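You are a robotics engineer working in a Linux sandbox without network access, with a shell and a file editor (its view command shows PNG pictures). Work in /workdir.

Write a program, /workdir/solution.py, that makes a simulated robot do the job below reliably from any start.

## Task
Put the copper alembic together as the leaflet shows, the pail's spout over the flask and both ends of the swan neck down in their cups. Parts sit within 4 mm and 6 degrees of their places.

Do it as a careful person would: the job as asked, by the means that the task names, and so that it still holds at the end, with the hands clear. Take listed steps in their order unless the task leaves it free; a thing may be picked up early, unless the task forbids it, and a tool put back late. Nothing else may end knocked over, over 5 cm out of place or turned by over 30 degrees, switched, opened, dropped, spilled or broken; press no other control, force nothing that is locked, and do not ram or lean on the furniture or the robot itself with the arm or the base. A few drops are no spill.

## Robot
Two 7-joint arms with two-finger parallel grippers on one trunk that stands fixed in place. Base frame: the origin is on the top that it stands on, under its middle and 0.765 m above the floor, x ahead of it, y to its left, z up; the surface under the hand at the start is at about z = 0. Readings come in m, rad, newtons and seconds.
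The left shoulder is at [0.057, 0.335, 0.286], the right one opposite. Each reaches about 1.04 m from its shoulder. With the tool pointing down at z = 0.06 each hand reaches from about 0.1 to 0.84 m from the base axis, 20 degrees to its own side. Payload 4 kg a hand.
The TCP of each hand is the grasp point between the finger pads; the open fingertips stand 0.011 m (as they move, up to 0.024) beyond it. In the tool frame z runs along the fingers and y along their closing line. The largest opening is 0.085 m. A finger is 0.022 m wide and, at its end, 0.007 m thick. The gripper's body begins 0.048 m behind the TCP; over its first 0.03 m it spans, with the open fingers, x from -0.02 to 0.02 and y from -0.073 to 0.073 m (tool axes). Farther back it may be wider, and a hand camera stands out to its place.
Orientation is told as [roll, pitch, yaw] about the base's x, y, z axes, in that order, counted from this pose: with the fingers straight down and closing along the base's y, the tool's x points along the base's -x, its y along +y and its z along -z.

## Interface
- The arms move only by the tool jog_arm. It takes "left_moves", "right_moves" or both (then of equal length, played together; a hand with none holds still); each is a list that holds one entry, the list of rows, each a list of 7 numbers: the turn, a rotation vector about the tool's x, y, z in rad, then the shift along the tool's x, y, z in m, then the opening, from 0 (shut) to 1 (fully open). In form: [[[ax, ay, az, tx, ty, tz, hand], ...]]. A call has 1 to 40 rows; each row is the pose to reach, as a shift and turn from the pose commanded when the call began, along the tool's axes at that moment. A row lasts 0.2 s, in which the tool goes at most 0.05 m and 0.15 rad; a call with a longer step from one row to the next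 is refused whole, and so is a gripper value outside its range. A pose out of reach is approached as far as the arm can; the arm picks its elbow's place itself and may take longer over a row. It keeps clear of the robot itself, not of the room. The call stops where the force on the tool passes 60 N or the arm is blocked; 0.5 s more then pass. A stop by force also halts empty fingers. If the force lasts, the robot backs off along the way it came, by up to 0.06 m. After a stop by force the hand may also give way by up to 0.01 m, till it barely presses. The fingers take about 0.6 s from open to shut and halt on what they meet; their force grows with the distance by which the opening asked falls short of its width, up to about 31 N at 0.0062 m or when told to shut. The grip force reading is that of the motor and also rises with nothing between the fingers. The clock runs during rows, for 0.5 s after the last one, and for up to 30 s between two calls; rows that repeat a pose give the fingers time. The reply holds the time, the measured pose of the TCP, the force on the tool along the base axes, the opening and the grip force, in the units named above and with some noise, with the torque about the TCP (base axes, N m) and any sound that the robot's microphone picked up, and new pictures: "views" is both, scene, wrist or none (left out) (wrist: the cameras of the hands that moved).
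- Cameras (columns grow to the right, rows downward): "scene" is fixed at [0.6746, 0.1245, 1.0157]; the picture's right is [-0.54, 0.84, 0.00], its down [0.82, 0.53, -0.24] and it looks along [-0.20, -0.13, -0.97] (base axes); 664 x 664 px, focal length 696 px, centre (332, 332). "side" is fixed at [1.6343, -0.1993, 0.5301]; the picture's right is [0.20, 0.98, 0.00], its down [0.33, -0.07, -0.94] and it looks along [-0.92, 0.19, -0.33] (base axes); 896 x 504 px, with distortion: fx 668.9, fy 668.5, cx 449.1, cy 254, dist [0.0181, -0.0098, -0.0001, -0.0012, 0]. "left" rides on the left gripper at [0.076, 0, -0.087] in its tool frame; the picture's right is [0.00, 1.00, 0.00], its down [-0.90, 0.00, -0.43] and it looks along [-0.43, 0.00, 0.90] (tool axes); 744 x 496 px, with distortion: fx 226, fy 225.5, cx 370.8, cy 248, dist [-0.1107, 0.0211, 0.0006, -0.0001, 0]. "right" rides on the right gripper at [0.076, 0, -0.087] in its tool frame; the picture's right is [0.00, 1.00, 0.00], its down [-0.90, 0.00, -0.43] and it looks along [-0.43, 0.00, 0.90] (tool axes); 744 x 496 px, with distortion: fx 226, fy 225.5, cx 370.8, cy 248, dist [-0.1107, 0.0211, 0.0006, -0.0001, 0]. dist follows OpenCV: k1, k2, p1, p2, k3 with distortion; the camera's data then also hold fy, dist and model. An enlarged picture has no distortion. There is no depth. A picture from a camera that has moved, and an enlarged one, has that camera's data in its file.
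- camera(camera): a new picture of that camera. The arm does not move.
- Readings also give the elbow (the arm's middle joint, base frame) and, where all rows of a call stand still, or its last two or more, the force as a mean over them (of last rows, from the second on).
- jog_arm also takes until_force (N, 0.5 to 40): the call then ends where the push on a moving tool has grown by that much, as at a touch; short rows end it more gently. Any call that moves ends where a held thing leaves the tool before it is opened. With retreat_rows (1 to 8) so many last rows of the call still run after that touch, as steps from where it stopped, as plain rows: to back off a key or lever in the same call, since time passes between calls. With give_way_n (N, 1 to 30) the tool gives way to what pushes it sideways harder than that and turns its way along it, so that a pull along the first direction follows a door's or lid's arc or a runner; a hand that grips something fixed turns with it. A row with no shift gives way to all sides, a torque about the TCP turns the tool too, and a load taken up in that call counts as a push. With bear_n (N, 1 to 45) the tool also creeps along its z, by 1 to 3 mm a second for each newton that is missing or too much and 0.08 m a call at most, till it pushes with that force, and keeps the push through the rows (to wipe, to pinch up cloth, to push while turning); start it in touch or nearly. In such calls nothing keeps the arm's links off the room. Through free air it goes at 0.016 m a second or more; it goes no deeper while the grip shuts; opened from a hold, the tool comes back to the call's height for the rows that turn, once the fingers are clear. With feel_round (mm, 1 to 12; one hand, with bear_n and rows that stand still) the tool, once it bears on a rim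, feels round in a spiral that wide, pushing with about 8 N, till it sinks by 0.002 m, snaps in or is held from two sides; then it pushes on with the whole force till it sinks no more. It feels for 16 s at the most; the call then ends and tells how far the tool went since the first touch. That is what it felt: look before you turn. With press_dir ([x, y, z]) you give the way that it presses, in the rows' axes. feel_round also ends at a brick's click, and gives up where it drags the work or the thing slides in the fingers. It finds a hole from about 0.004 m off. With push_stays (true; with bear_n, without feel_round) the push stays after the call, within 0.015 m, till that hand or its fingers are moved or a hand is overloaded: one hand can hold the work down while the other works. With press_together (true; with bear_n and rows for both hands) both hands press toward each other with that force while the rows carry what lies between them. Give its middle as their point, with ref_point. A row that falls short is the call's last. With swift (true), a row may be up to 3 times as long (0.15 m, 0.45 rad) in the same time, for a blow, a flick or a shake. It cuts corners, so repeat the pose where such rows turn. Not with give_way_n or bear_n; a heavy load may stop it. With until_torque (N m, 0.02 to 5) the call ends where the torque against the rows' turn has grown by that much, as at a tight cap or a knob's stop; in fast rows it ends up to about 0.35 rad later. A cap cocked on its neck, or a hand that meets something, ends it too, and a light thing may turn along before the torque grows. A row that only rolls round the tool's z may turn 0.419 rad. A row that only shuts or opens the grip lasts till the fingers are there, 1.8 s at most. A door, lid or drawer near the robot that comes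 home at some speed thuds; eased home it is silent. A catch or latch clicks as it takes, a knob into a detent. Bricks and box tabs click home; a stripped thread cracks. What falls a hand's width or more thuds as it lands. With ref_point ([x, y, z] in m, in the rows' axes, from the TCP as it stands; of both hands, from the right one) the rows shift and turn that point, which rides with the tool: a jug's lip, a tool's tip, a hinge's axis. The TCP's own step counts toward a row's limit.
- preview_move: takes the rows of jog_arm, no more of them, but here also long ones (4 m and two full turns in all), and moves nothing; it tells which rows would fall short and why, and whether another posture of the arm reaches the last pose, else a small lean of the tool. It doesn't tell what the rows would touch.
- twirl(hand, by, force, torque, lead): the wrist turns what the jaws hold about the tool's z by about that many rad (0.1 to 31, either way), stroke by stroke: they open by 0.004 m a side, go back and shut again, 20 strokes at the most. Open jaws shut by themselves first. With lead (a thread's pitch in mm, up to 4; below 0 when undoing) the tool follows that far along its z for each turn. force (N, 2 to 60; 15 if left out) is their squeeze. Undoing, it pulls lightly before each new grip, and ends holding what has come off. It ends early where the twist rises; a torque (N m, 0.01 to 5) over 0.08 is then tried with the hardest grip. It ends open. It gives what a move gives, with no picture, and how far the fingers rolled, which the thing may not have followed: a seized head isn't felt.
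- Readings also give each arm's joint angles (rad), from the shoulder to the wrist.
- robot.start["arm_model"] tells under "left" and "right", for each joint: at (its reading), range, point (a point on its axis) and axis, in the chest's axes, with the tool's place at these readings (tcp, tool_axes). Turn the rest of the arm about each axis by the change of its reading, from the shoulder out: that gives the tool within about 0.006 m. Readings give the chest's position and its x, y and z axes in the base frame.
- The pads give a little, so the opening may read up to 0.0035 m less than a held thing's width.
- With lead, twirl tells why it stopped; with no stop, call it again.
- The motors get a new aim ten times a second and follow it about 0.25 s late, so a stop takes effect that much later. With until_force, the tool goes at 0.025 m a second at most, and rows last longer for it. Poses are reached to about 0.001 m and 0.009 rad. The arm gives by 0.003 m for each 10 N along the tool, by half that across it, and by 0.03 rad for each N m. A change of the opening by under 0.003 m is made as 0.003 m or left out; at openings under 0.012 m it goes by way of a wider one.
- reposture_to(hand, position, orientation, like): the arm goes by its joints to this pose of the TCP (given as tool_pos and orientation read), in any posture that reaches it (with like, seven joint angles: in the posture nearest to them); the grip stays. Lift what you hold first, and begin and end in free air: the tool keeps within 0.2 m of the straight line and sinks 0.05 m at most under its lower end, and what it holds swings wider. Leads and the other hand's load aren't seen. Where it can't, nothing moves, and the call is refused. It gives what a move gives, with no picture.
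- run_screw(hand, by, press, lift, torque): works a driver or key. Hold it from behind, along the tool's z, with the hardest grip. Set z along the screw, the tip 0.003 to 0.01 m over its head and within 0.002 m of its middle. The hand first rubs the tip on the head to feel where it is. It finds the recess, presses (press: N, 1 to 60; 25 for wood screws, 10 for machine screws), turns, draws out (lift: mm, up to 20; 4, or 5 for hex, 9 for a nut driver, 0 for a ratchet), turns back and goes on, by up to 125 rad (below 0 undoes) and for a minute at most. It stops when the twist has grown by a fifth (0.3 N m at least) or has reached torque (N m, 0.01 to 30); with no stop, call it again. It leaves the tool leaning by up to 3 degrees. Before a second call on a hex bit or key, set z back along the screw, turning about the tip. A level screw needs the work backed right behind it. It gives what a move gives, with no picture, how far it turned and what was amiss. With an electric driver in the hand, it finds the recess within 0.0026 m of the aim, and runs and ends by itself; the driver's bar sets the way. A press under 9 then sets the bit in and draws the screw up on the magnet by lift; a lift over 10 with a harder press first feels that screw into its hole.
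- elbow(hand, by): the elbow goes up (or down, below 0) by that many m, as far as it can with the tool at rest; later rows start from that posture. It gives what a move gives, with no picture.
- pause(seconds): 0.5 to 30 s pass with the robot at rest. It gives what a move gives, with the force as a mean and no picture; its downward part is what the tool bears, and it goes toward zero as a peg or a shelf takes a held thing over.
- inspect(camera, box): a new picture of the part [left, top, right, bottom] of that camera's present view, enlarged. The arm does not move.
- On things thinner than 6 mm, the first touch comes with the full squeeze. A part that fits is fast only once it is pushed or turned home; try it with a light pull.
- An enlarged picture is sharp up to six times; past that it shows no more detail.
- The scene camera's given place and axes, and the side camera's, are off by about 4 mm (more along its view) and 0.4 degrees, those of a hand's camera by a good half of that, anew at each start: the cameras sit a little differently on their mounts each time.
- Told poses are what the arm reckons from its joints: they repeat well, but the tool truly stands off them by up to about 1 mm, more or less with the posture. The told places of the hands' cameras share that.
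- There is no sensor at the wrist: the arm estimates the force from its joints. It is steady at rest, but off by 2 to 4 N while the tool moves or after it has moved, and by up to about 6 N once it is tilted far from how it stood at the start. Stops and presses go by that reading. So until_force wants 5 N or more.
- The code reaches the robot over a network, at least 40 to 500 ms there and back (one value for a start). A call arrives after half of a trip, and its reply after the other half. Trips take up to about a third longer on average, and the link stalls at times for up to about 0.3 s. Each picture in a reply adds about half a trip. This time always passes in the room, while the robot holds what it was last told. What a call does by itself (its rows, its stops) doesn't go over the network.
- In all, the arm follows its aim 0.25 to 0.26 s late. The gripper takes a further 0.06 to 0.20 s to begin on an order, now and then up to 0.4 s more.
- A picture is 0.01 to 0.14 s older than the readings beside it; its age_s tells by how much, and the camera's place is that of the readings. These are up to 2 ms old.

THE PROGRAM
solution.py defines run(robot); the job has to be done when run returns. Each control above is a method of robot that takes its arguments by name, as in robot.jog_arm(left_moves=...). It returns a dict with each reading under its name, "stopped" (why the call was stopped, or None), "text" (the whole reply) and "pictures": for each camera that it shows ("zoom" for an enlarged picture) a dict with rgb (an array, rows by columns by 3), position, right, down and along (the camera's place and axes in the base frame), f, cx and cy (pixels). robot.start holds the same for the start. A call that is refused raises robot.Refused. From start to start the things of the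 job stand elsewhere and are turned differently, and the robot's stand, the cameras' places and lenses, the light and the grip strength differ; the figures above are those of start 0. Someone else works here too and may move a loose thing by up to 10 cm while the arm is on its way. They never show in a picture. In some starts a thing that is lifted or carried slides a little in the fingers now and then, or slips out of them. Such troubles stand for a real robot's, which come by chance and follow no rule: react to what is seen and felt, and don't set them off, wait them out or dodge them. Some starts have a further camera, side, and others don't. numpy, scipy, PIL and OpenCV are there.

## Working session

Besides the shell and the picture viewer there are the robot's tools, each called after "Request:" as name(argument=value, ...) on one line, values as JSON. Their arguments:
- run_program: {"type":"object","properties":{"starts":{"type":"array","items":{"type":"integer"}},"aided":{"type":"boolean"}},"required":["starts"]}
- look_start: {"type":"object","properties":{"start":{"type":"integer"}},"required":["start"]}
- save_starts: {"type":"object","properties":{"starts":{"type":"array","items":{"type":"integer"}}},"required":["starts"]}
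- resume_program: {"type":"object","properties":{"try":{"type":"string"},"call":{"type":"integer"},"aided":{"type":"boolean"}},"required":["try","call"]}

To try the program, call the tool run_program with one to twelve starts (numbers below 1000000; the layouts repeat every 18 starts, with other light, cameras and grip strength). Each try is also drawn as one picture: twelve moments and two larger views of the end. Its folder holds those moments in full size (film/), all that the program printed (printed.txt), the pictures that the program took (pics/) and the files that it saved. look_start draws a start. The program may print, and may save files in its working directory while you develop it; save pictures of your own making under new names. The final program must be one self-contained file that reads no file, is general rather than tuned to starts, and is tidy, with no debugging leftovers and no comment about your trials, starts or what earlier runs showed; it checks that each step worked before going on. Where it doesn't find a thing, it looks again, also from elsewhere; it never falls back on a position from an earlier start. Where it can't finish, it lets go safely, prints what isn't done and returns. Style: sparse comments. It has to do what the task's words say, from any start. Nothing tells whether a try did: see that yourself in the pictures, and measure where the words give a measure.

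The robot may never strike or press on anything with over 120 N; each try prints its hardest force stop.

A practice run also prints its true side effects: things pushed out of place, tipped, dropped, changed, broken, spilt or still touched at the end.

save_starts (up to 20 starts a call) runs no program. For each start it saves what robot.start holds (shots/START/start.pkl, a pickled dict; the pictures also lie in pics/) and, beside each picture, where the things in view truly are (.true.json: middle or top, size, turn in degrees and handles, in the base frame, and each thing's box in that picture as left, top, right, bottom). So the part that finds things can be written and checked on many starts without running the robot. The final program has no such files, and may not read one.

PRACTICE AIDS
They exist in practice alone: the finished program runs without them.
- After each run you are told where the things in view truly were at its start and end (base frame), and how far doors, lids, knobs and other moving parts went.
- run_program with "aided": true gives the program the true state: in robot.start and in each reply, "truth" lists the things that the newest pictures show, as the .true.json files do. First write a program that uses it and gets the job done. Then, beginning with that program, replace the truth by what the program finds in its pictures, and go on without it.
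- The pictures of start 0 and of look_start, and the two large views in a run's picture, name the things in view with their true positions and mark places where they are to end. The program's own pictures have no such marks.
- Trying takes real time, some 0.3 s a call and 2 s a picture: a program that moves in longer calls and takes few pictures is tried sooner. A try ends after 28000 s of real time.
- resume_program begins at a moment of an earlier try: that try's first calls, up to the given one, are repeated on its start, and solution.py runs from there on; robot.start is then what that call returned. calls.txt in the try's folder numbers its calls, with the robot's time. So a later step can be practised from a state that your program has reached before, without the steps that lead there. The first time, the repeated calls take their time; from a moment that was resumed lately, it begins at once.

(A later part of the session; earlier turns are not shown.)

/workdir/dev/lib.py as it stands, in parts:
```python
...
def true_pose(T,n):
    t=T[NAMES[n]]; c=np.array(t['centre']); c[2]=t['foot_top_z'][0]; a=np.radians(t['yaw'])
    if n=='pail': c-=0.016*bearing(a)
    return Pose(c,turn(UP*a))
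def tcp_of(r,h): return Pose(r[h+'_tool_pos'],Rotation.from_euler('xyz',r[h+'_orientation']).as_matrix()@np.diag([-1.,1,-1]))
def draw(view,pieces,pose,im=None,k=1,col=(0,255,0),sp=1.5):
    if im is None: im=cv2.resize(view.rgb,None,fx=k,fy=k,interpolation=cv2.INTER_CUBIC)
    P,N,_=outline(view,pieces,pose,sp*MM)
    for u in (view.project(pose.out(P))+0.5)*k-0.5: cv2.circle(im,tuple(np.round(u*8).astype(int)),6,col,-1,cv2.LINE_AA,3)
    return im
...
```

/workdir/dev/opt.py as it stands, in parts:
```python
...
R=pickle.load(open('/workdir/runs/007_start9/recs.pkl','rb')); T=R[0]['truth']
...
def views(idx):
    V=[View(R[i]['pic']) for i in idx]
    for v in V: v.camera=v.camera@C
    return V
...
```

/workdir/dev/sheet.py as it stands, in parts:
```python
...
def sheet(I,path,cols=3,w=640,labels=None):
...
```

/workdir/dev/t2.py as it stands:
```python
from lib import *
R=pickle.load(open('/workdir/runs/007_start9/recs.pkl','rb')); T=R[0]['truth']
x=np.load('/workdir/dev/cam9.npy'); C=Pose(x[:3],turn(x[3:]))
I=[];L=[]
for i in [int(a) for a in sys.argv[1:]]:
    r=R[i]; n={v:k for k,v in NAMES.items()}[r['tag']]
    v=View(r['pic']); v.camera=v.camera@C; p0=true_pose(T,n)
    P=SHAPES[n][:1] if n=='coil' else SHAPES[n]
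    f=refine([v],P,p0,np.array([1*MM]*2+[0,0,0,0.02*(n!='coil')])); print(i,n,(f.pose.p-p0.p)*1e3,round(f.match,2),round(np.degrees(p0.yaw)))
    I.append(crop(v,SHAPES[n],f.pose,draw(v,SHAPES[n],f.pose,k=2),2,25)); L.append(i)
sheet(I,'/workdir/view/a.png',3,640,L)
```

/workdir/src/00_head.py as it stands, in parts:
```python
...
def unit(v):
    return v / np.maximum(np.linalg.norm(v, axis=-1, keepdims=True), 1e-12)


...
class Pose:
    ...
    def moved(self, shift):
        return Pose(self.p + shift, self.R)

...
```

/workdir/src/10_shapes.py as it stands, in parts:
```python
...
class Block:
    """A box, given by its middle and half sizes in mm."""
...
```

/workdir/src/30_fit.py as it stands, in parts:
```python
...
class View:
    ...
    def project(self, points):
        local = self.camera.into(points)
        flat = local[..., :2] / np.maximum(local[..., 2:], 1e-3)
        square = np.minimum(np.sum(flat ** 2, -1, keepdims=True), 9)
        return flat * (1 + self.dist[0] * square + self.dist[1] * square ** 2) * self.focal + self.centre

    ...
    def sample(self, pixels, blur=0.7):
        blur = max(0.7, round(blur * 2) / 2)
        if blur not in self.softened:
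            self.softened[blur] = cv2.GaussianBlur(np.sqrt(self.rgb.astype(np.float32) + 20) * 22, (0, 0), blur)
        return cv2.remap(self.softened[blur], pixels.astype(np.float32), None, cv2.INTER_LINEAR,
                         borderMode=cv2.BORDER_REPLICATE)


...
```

View /workdir/view/a.png

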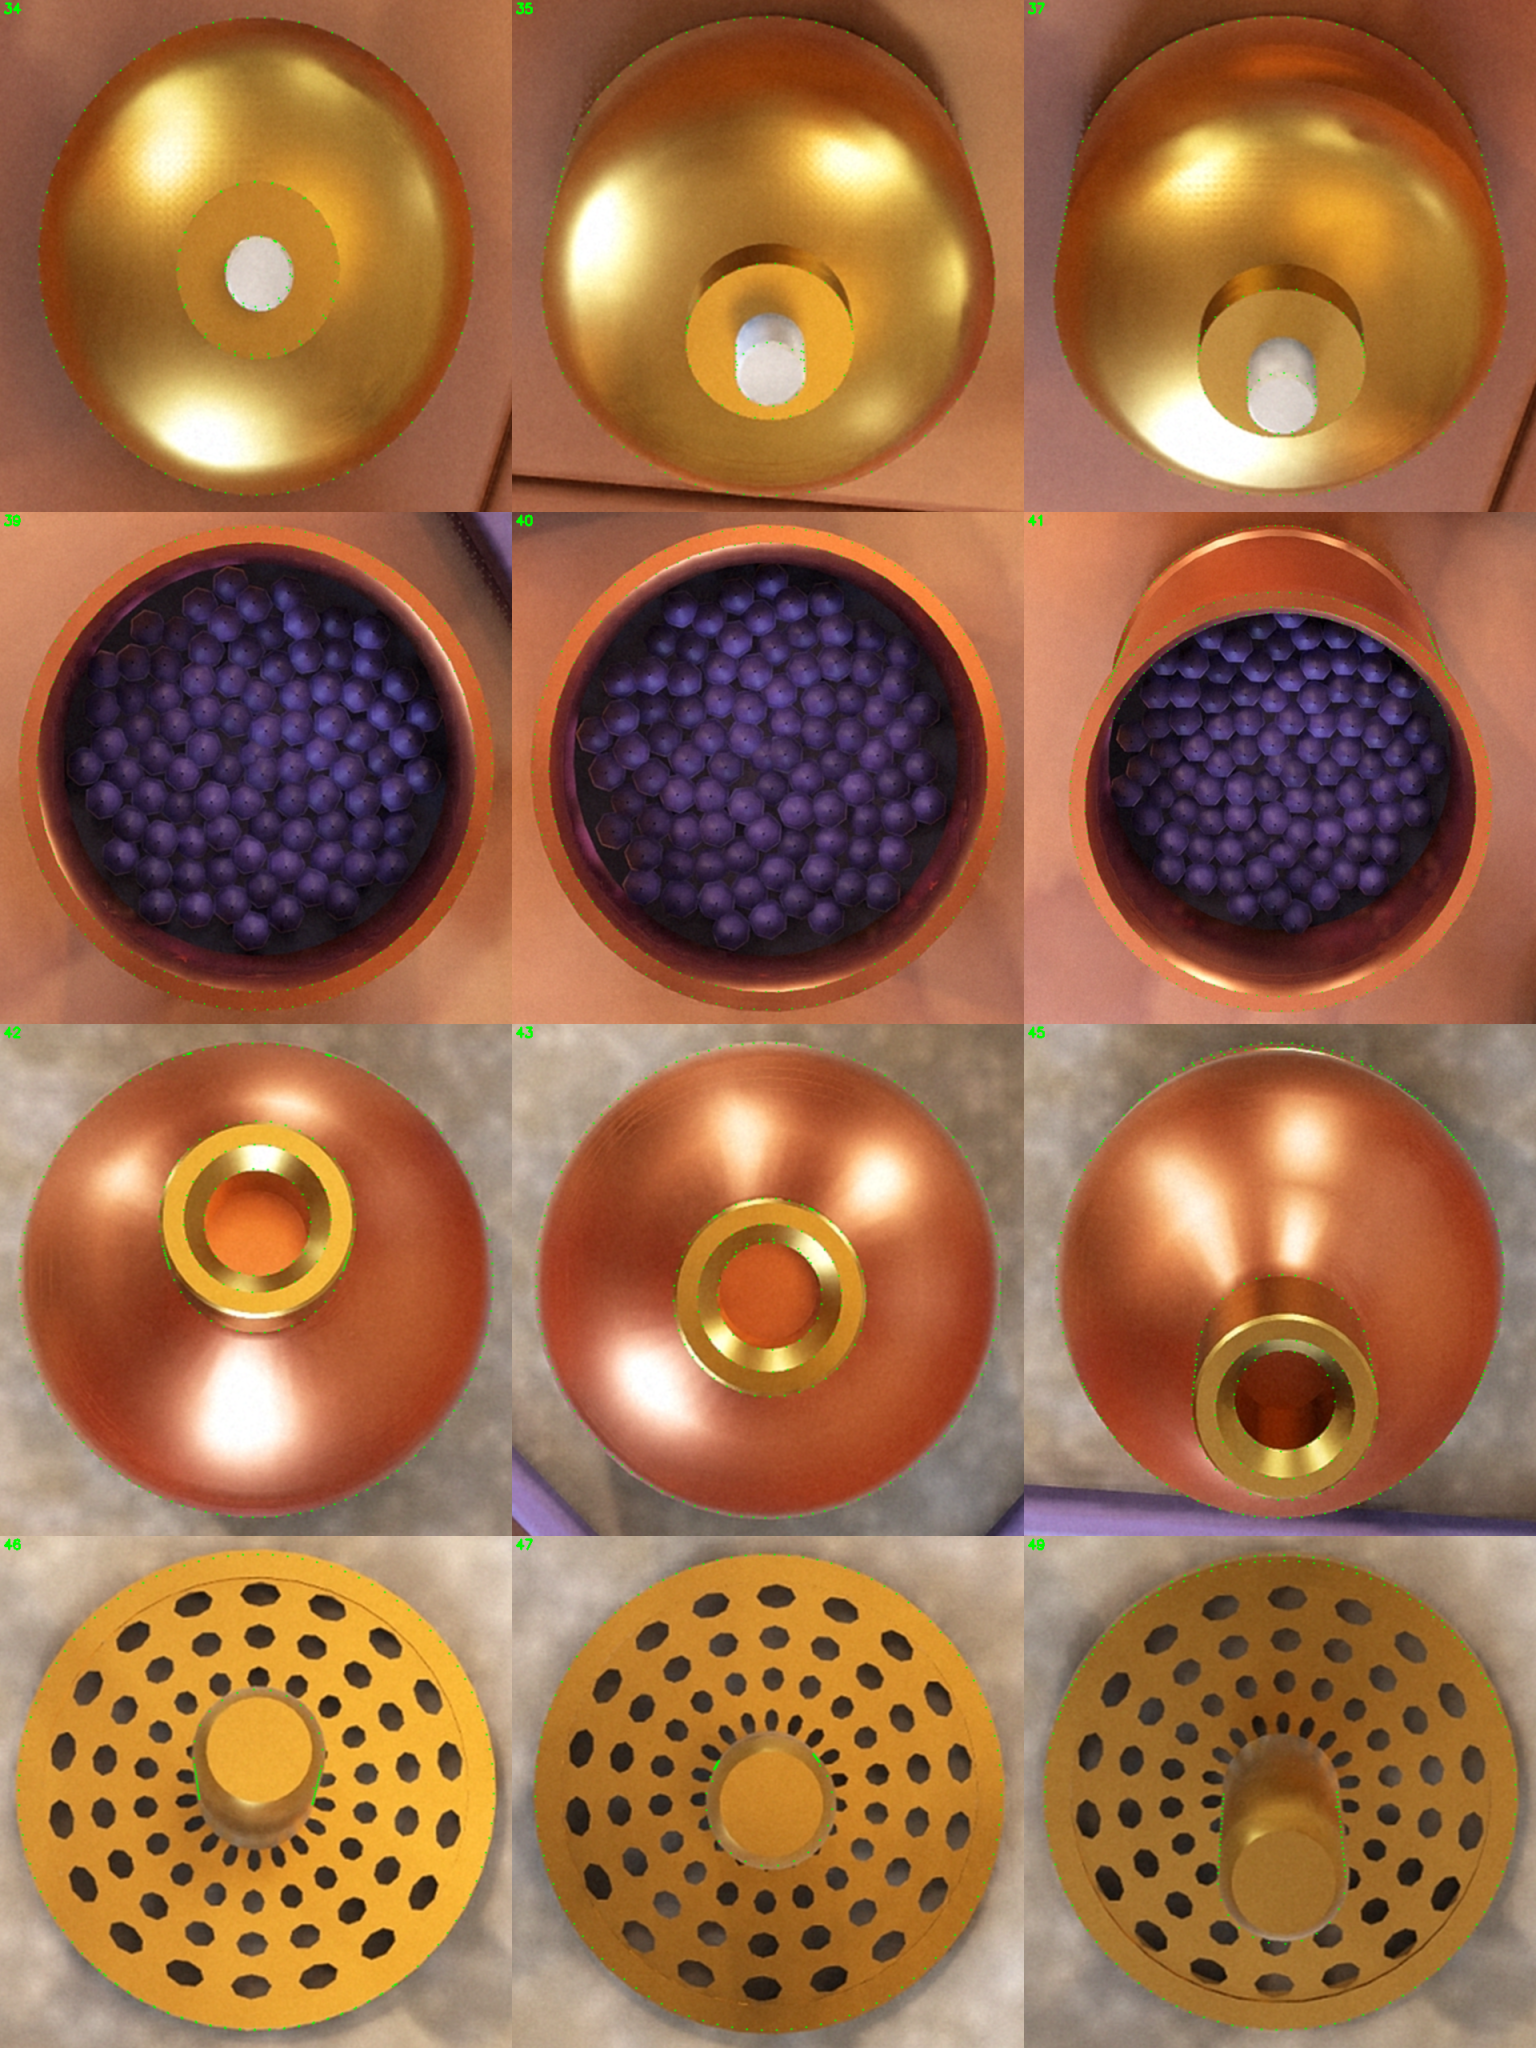

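```bash
cd /workdir/dev && python t2.py 26 27 29 30 31 32 50 51 53 54 55 57; python - <<'E'
import cv2; a=cv2.imread('/workdir/view/a.png'); cv2.imwrite('/workdir/view/a.png',cv2.resize(a,None,fx=0.8,fy=0.8,interpolation=cv2.INTER_AREA))
E
python - <<'E'
from opt import *
I=[]
for i in (1,2,3):
    v=views([i])[0]; tcp=tcp_of(R[i]['r'],'left'); w=R[i]['r']['left_gripper_width']; print(w,R[i]['pic']['box'],v.focal,v.centre)
    tip=0.0112+np.sqrt(0.0575**2-(w/2-0.0057)**2)-0.044
    P=[Block((0,s*(w*500+3.25),tip*1e3-18.75),(11,3.25,18.75)) for s in(1,-1)]
    I.append(draw(v,P,tcp,k=2,sp=1))
sheet(I,'/workdir/view/b.png',2,1000)
E
```

```text
26 flask [ 0.03 -0.29 -0.  ] 1.0 11
27 flask [-0.38 -0.29  0.  ] 0.93 11
29 flask [-0.22 -0.16  0.  ] 0.92 11
30 neck [ 0.21 -0.84  0.  ] 0.68 134
31 neck [ 0.45 -0.33 -0.  ] 0.54 134
32 neck [-0.02 -1.03  0.  ] 0.51 134
50 brazier [-0.04  0.12 -0.  ] 0.56 134
51 brazier [-0.21  0.38 -0.  ] 0.6 134
53 brazier [ 0.16  0.19 -0.  ] 0.6 134
54 boiler [ 0.13 -0.21  0.  ] 0.84 122
55 boiler [ 0.06 -0.36  0.  ] 0.91 122
57 boiler [ 0.15 -0.34  0.  ] 0.82 122
0.0851 [279, 219, 462, 402] [579.3 579.3] [372.1  75.4]
0.0592 [279, 219, 462, 402] [579.3 579.3] [372.1  75.4]
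0.0343 [279, 219, 462, 402] [579.3 579.3] [372.1  75.4]
```

View /workdir/view/a.png

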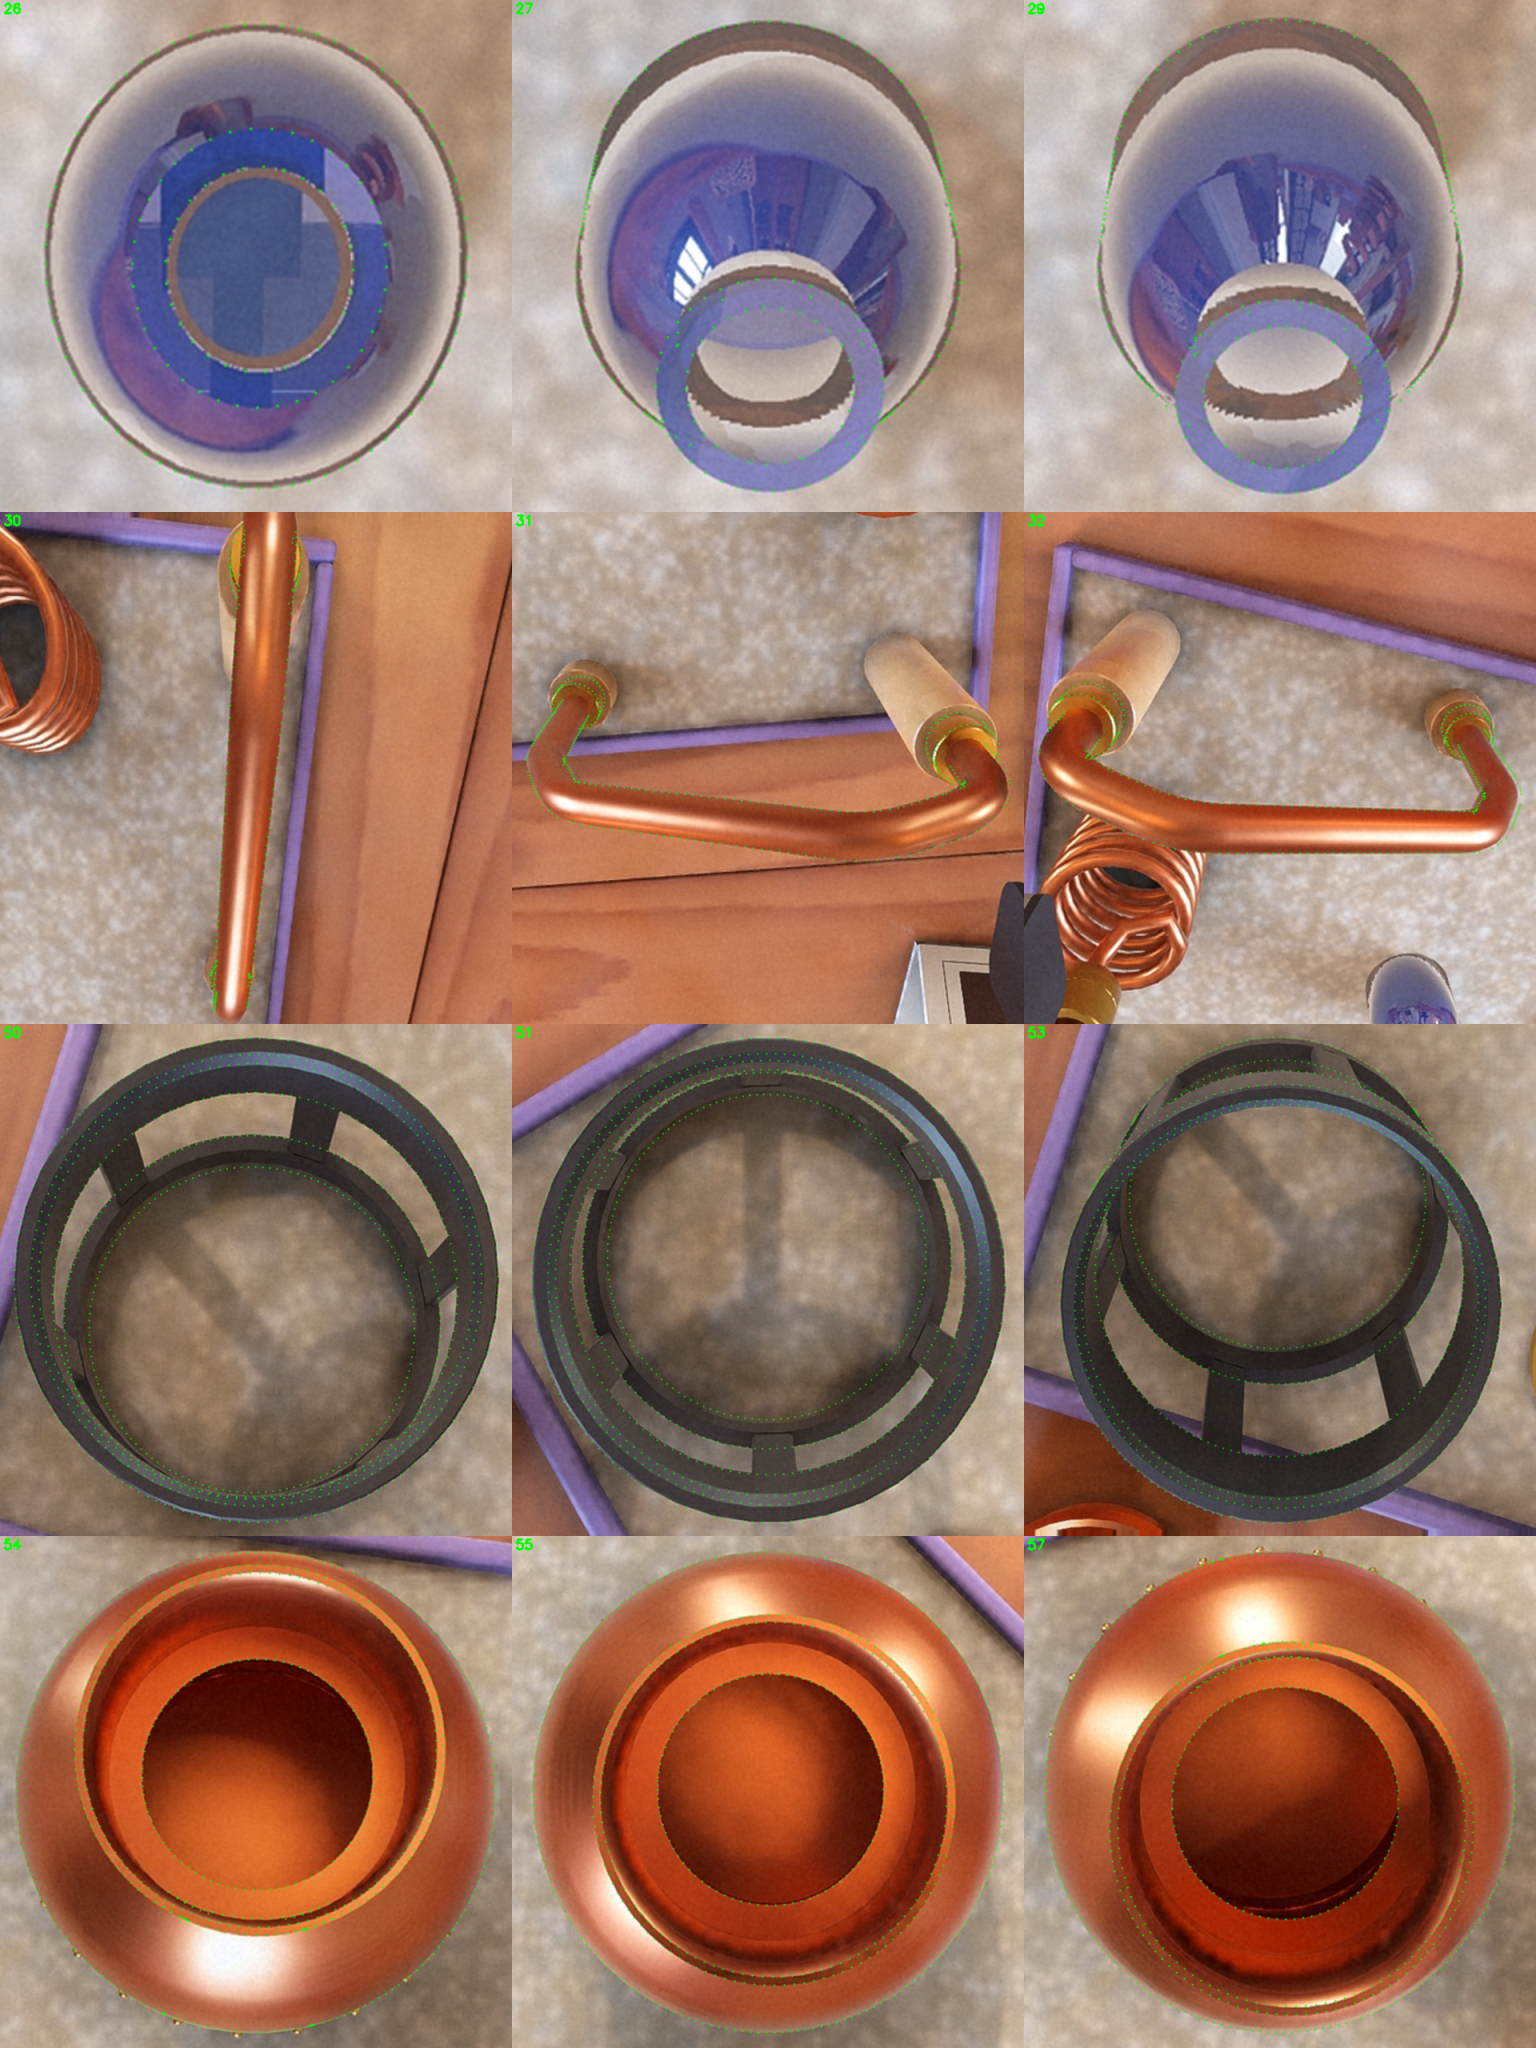

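View /workdir/view/b.png

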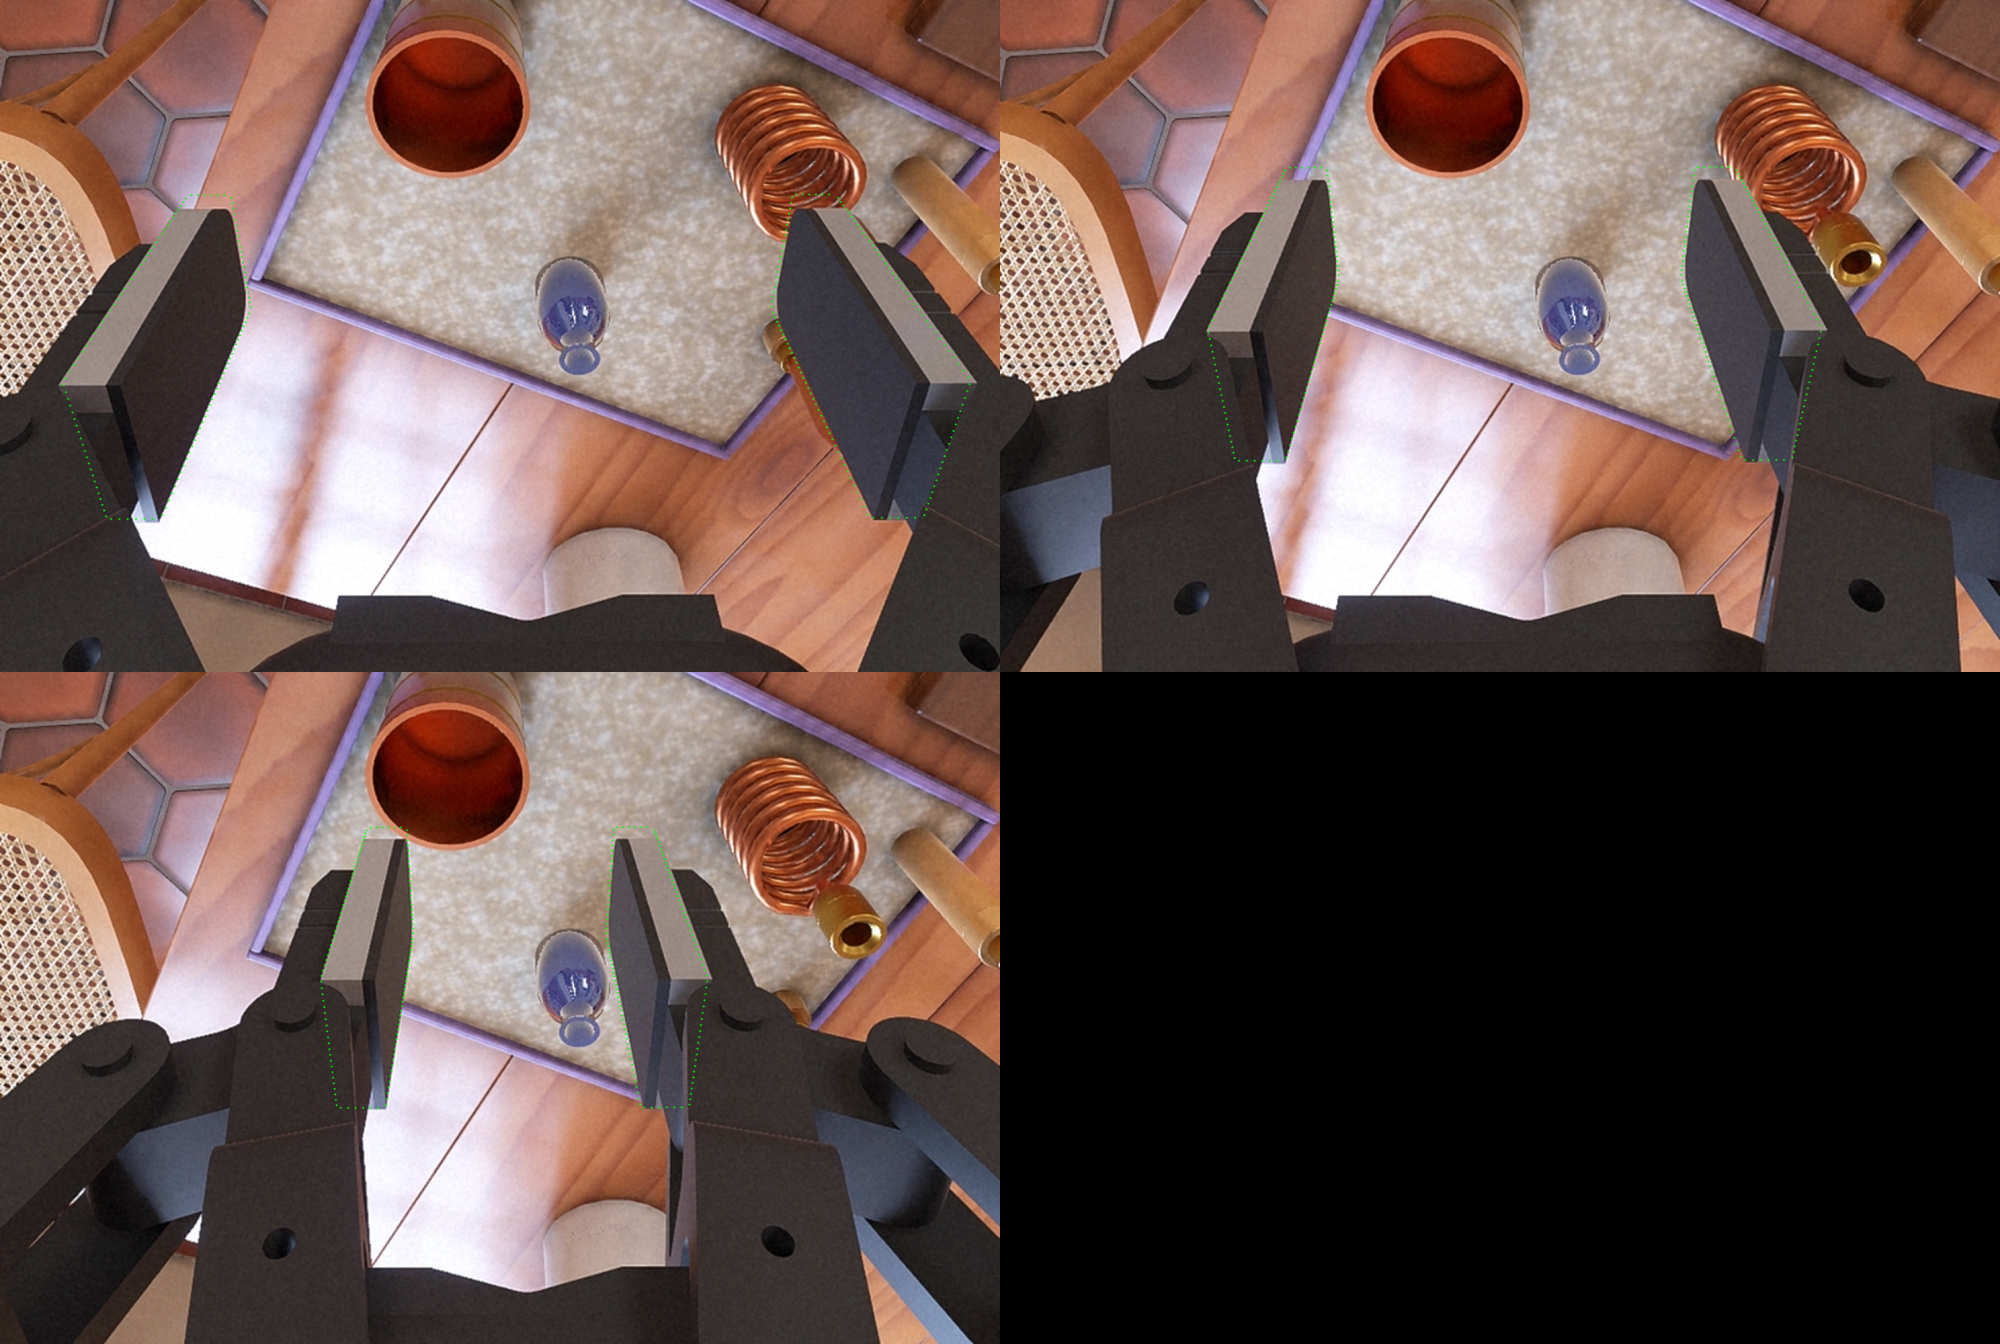

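```bash
cd /workdir/dev && cat > t3.py <<'E'
from opt import *
def linescore(v,A,B,blur=1):
    P=np.linspace(A,B,40); U=v.project(P); t=U[-1]-U[0]; N=unit(t[::-1]*[1,-1])
    return np.linalg.norm(v.sample((U+N*0.7)[None],blur)-v.sample((U-N*0.7)[None],blur),axis=2).mean()
segs={'grey in':((11,1.7,-36),(11,1.7,-8),1),'grey out':((11,6.5,-20),(11,6.5,-8),1),'grey out2':((11,6.5,-36),(11,6.5,-22),1),'grey low':((11,2.2,-37.5),(11,6,-37.5),2),'far':((-11,0,-36),(-11,0,-8),1),'tip':((-4,0,0),(4,0,0),1),'tipend':((9,1.5,-2),(9,6,-2),2),'rub low':((-11,0.2,-37.5),(-11,1.5,-37.5),2)}
for n,(A,B,ax) in segs.items():
    out=[]
    for i in (1,2,3):
        v=views([i])[0]; tcp=tcp_of(R[i]['r'],'left'); w=R[i]['r']['left_gripper_width']; tip=0.0112+np.sqrt(0.0575**2-(w/2-0.0057)**2)-0.044
        for s in(1,-1):
            ds=np.arange(-1.2,1.2,0.02)*(1 if ax==1 else 2)
            sc=[linescore(v,*[tcp.out(((np.array(X)+d*np.eye(3)[ax])*MM+[0,w/2,tip])*[1,s,1]) for X in(A,B)]) for d in ds]
            out.append(ds[np.argmax(sc)])
    print(n,np.array(out))
I=[cv2.resize(R[i]['pic']['rgb'][y:y+200,x:x+200],None,fx=4,fy=4,interpolation=cv2.INTER_CUBIC) for i,x,y in((18,270,140),(19,260,180),(20,290,180),(21,280,200))]
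sheet(I,'/workdir/view/a.png',2,800)
E
python t3.py
```

```text
grey in [ 0.22 -0.04  0.26 -0.18  0.2  -0.26]
grey out [0.42 0.28 0.52 0.16 0.44 0.06]
grey out2 [0.5  0.24 0.56 0.1  0.48 0.  ]
grey low [-0.36 -0.52 -0.36 -0.48 -0.28 -0.28]
far [ 0.34  0.16  0.36  0.02  0.28 -0.06]
tip [0.4  0.4  0.4  0.18 0.24 0.04]
tipend [1.32 1.12 1.36 1.48 1.6  1.64]
rub low [-0.24 -0.48 -0.28 -0.48 -0.2  -0.2 ]
```

View /workdir/view/a.png

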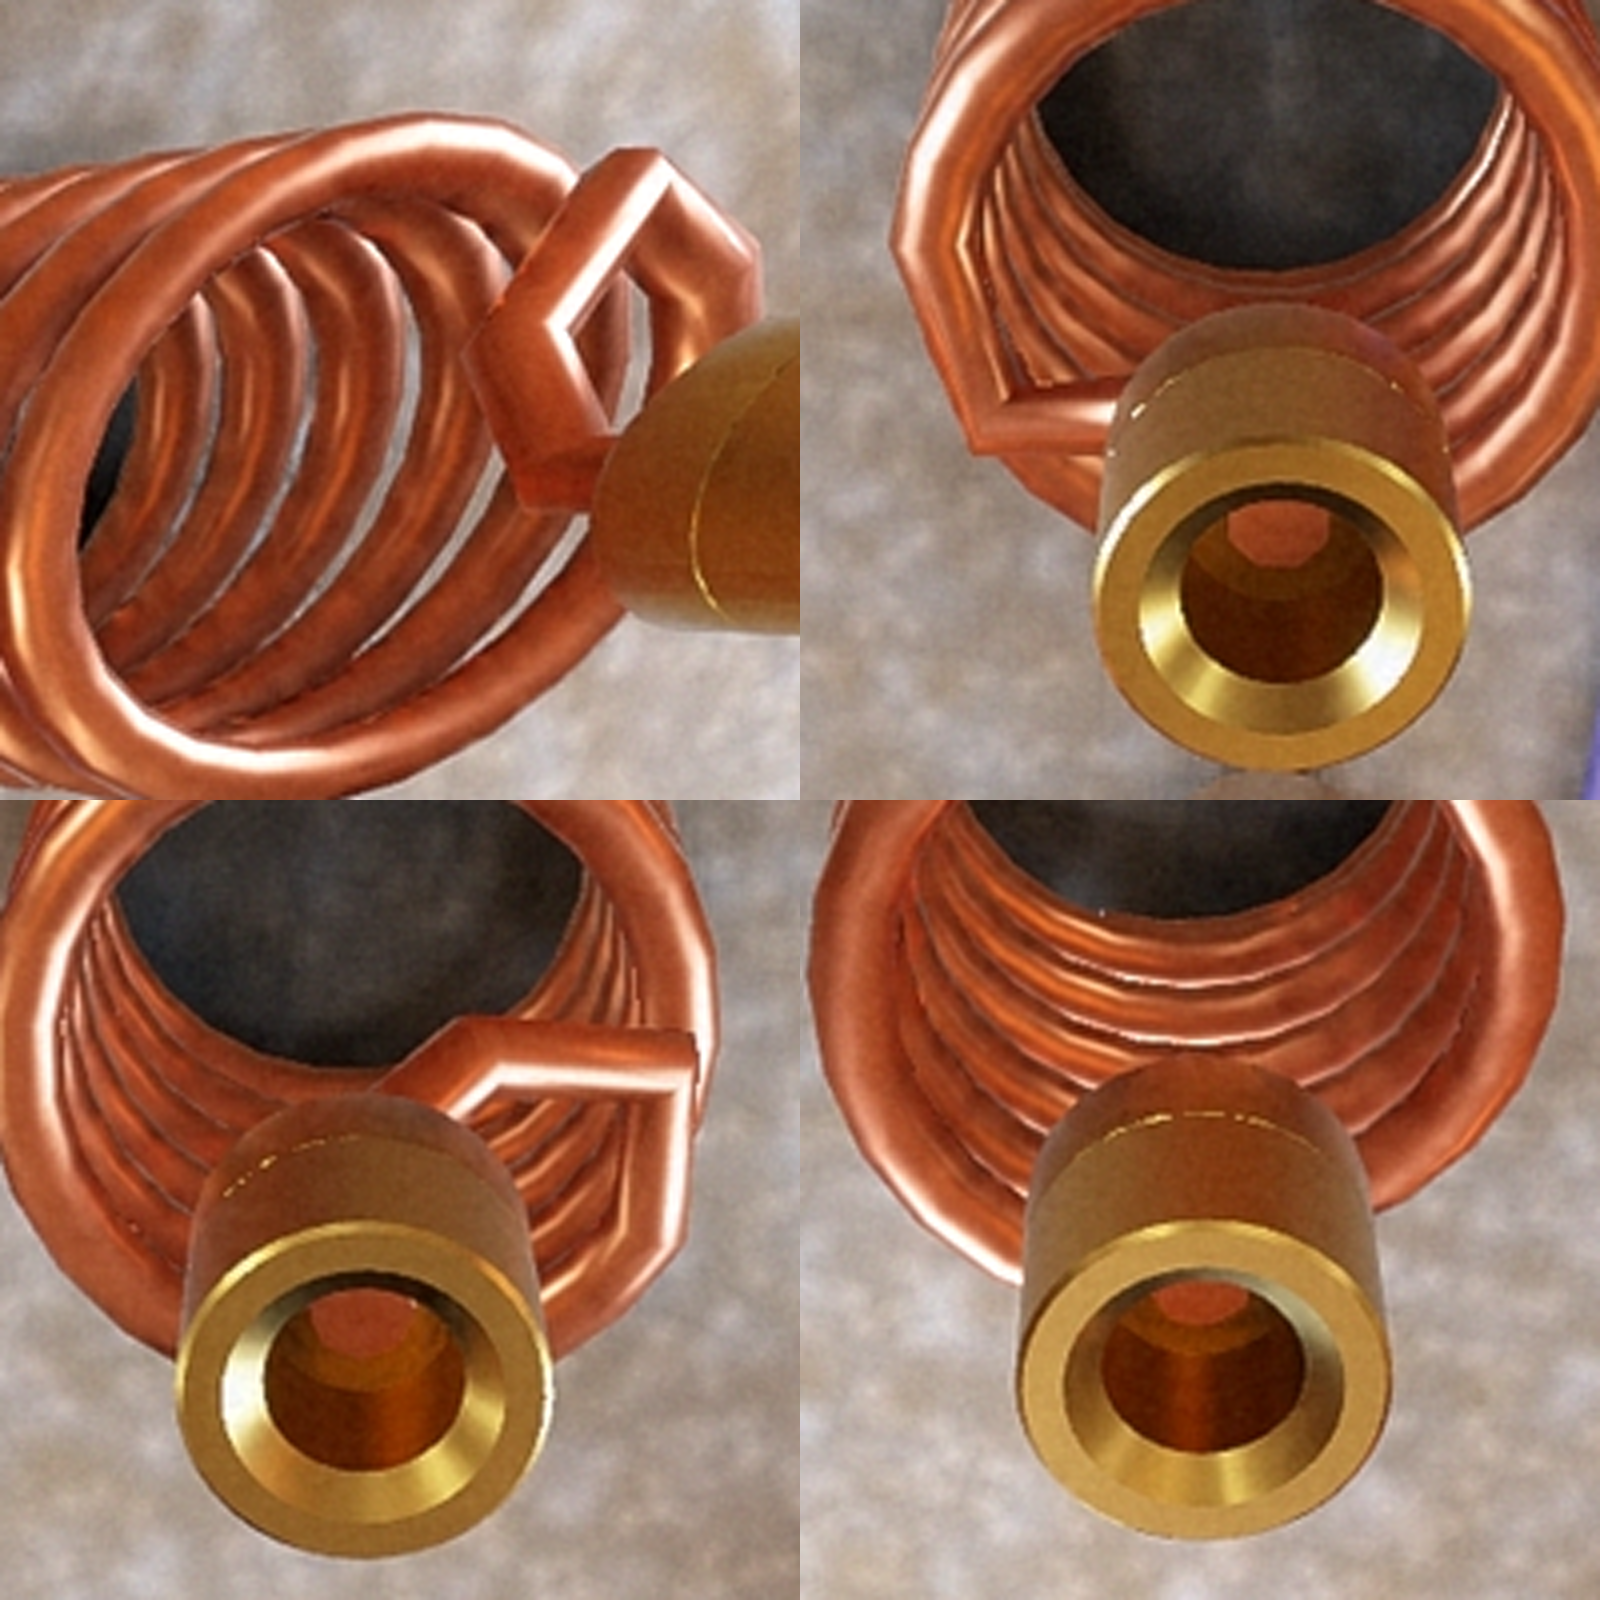

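```bash
cd /workdir/dev && cat > t3.py <<'E'
from opt import *
from scipy.optimize import least_squares
org={18:(270,140),19:(260,180),20:(290,180)}
obs=dict(A={18:(715,285),19:(130,245),20:(655,440)},B={18:(650,185),19:(195,425),20:(665,255)},C={18:(515,340),20:(480,255)})
p=true_pose(T,'coil').moved([0,-0.0008,0])
for n,o in obs.items():
    s=least_squares(lambda x:np.concatenate([views([i])[0].project(p.out(x*MM))-(np.array(u)/4+org[i]-0.375) for i,u in o.items()]),[0,0,60.]); print(n,s.x,s.fun)
# neck
V=views([30,31,32,33]); p=true_pose(T,'neck').moved([0.0002,-0.0007,0])
R6=pickle.load(open('/workdir/runs/006_start12/recs.pkl','rb')); by={r['tag']:r for r in R6}
I=[]
for v in V[1:3]:
    im=draw(v,SHAPES['neck'],p,k=6,sp=1)
    for e in ([-56.2,0,88],[56.2,0,35]):
        I.append(cv2.getRectSubPix(im,(800,800),tuple(v.project(p.out(np.array(e)*MM))*6)))
sheet(I,'/workdir/view/a.png',2,700)
print([ (t,by[t]['pic']['rgb'].shape) for t in by if 'neck' in t])
sheet([by[t]['pic']['rgb'] for t in by if 'neck' in t],'/workdir/view/b.png',3,600)
E
python t3.py
```

```text
A [22.6  -0.73 57.01] [ 2.83 -3.18  3.   -3.47 -1.12 -2.78]
B [17.04 11.18 60.29] [-1.16 -1.8   2.65 -0.2   1.61  2.55]
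C [ 5.18  6.8  62.19] [ 0.23  0.75  0.51 -0.47]
[('pre swan neck', (500, 744, 3)), ('at swan neck', (500, 744, 3)), ('held swan neck', (500, 744, 3)), ('show swan neck', (506, 896, 3)), ('show2 swan neck', (506, 896, 3))]
```

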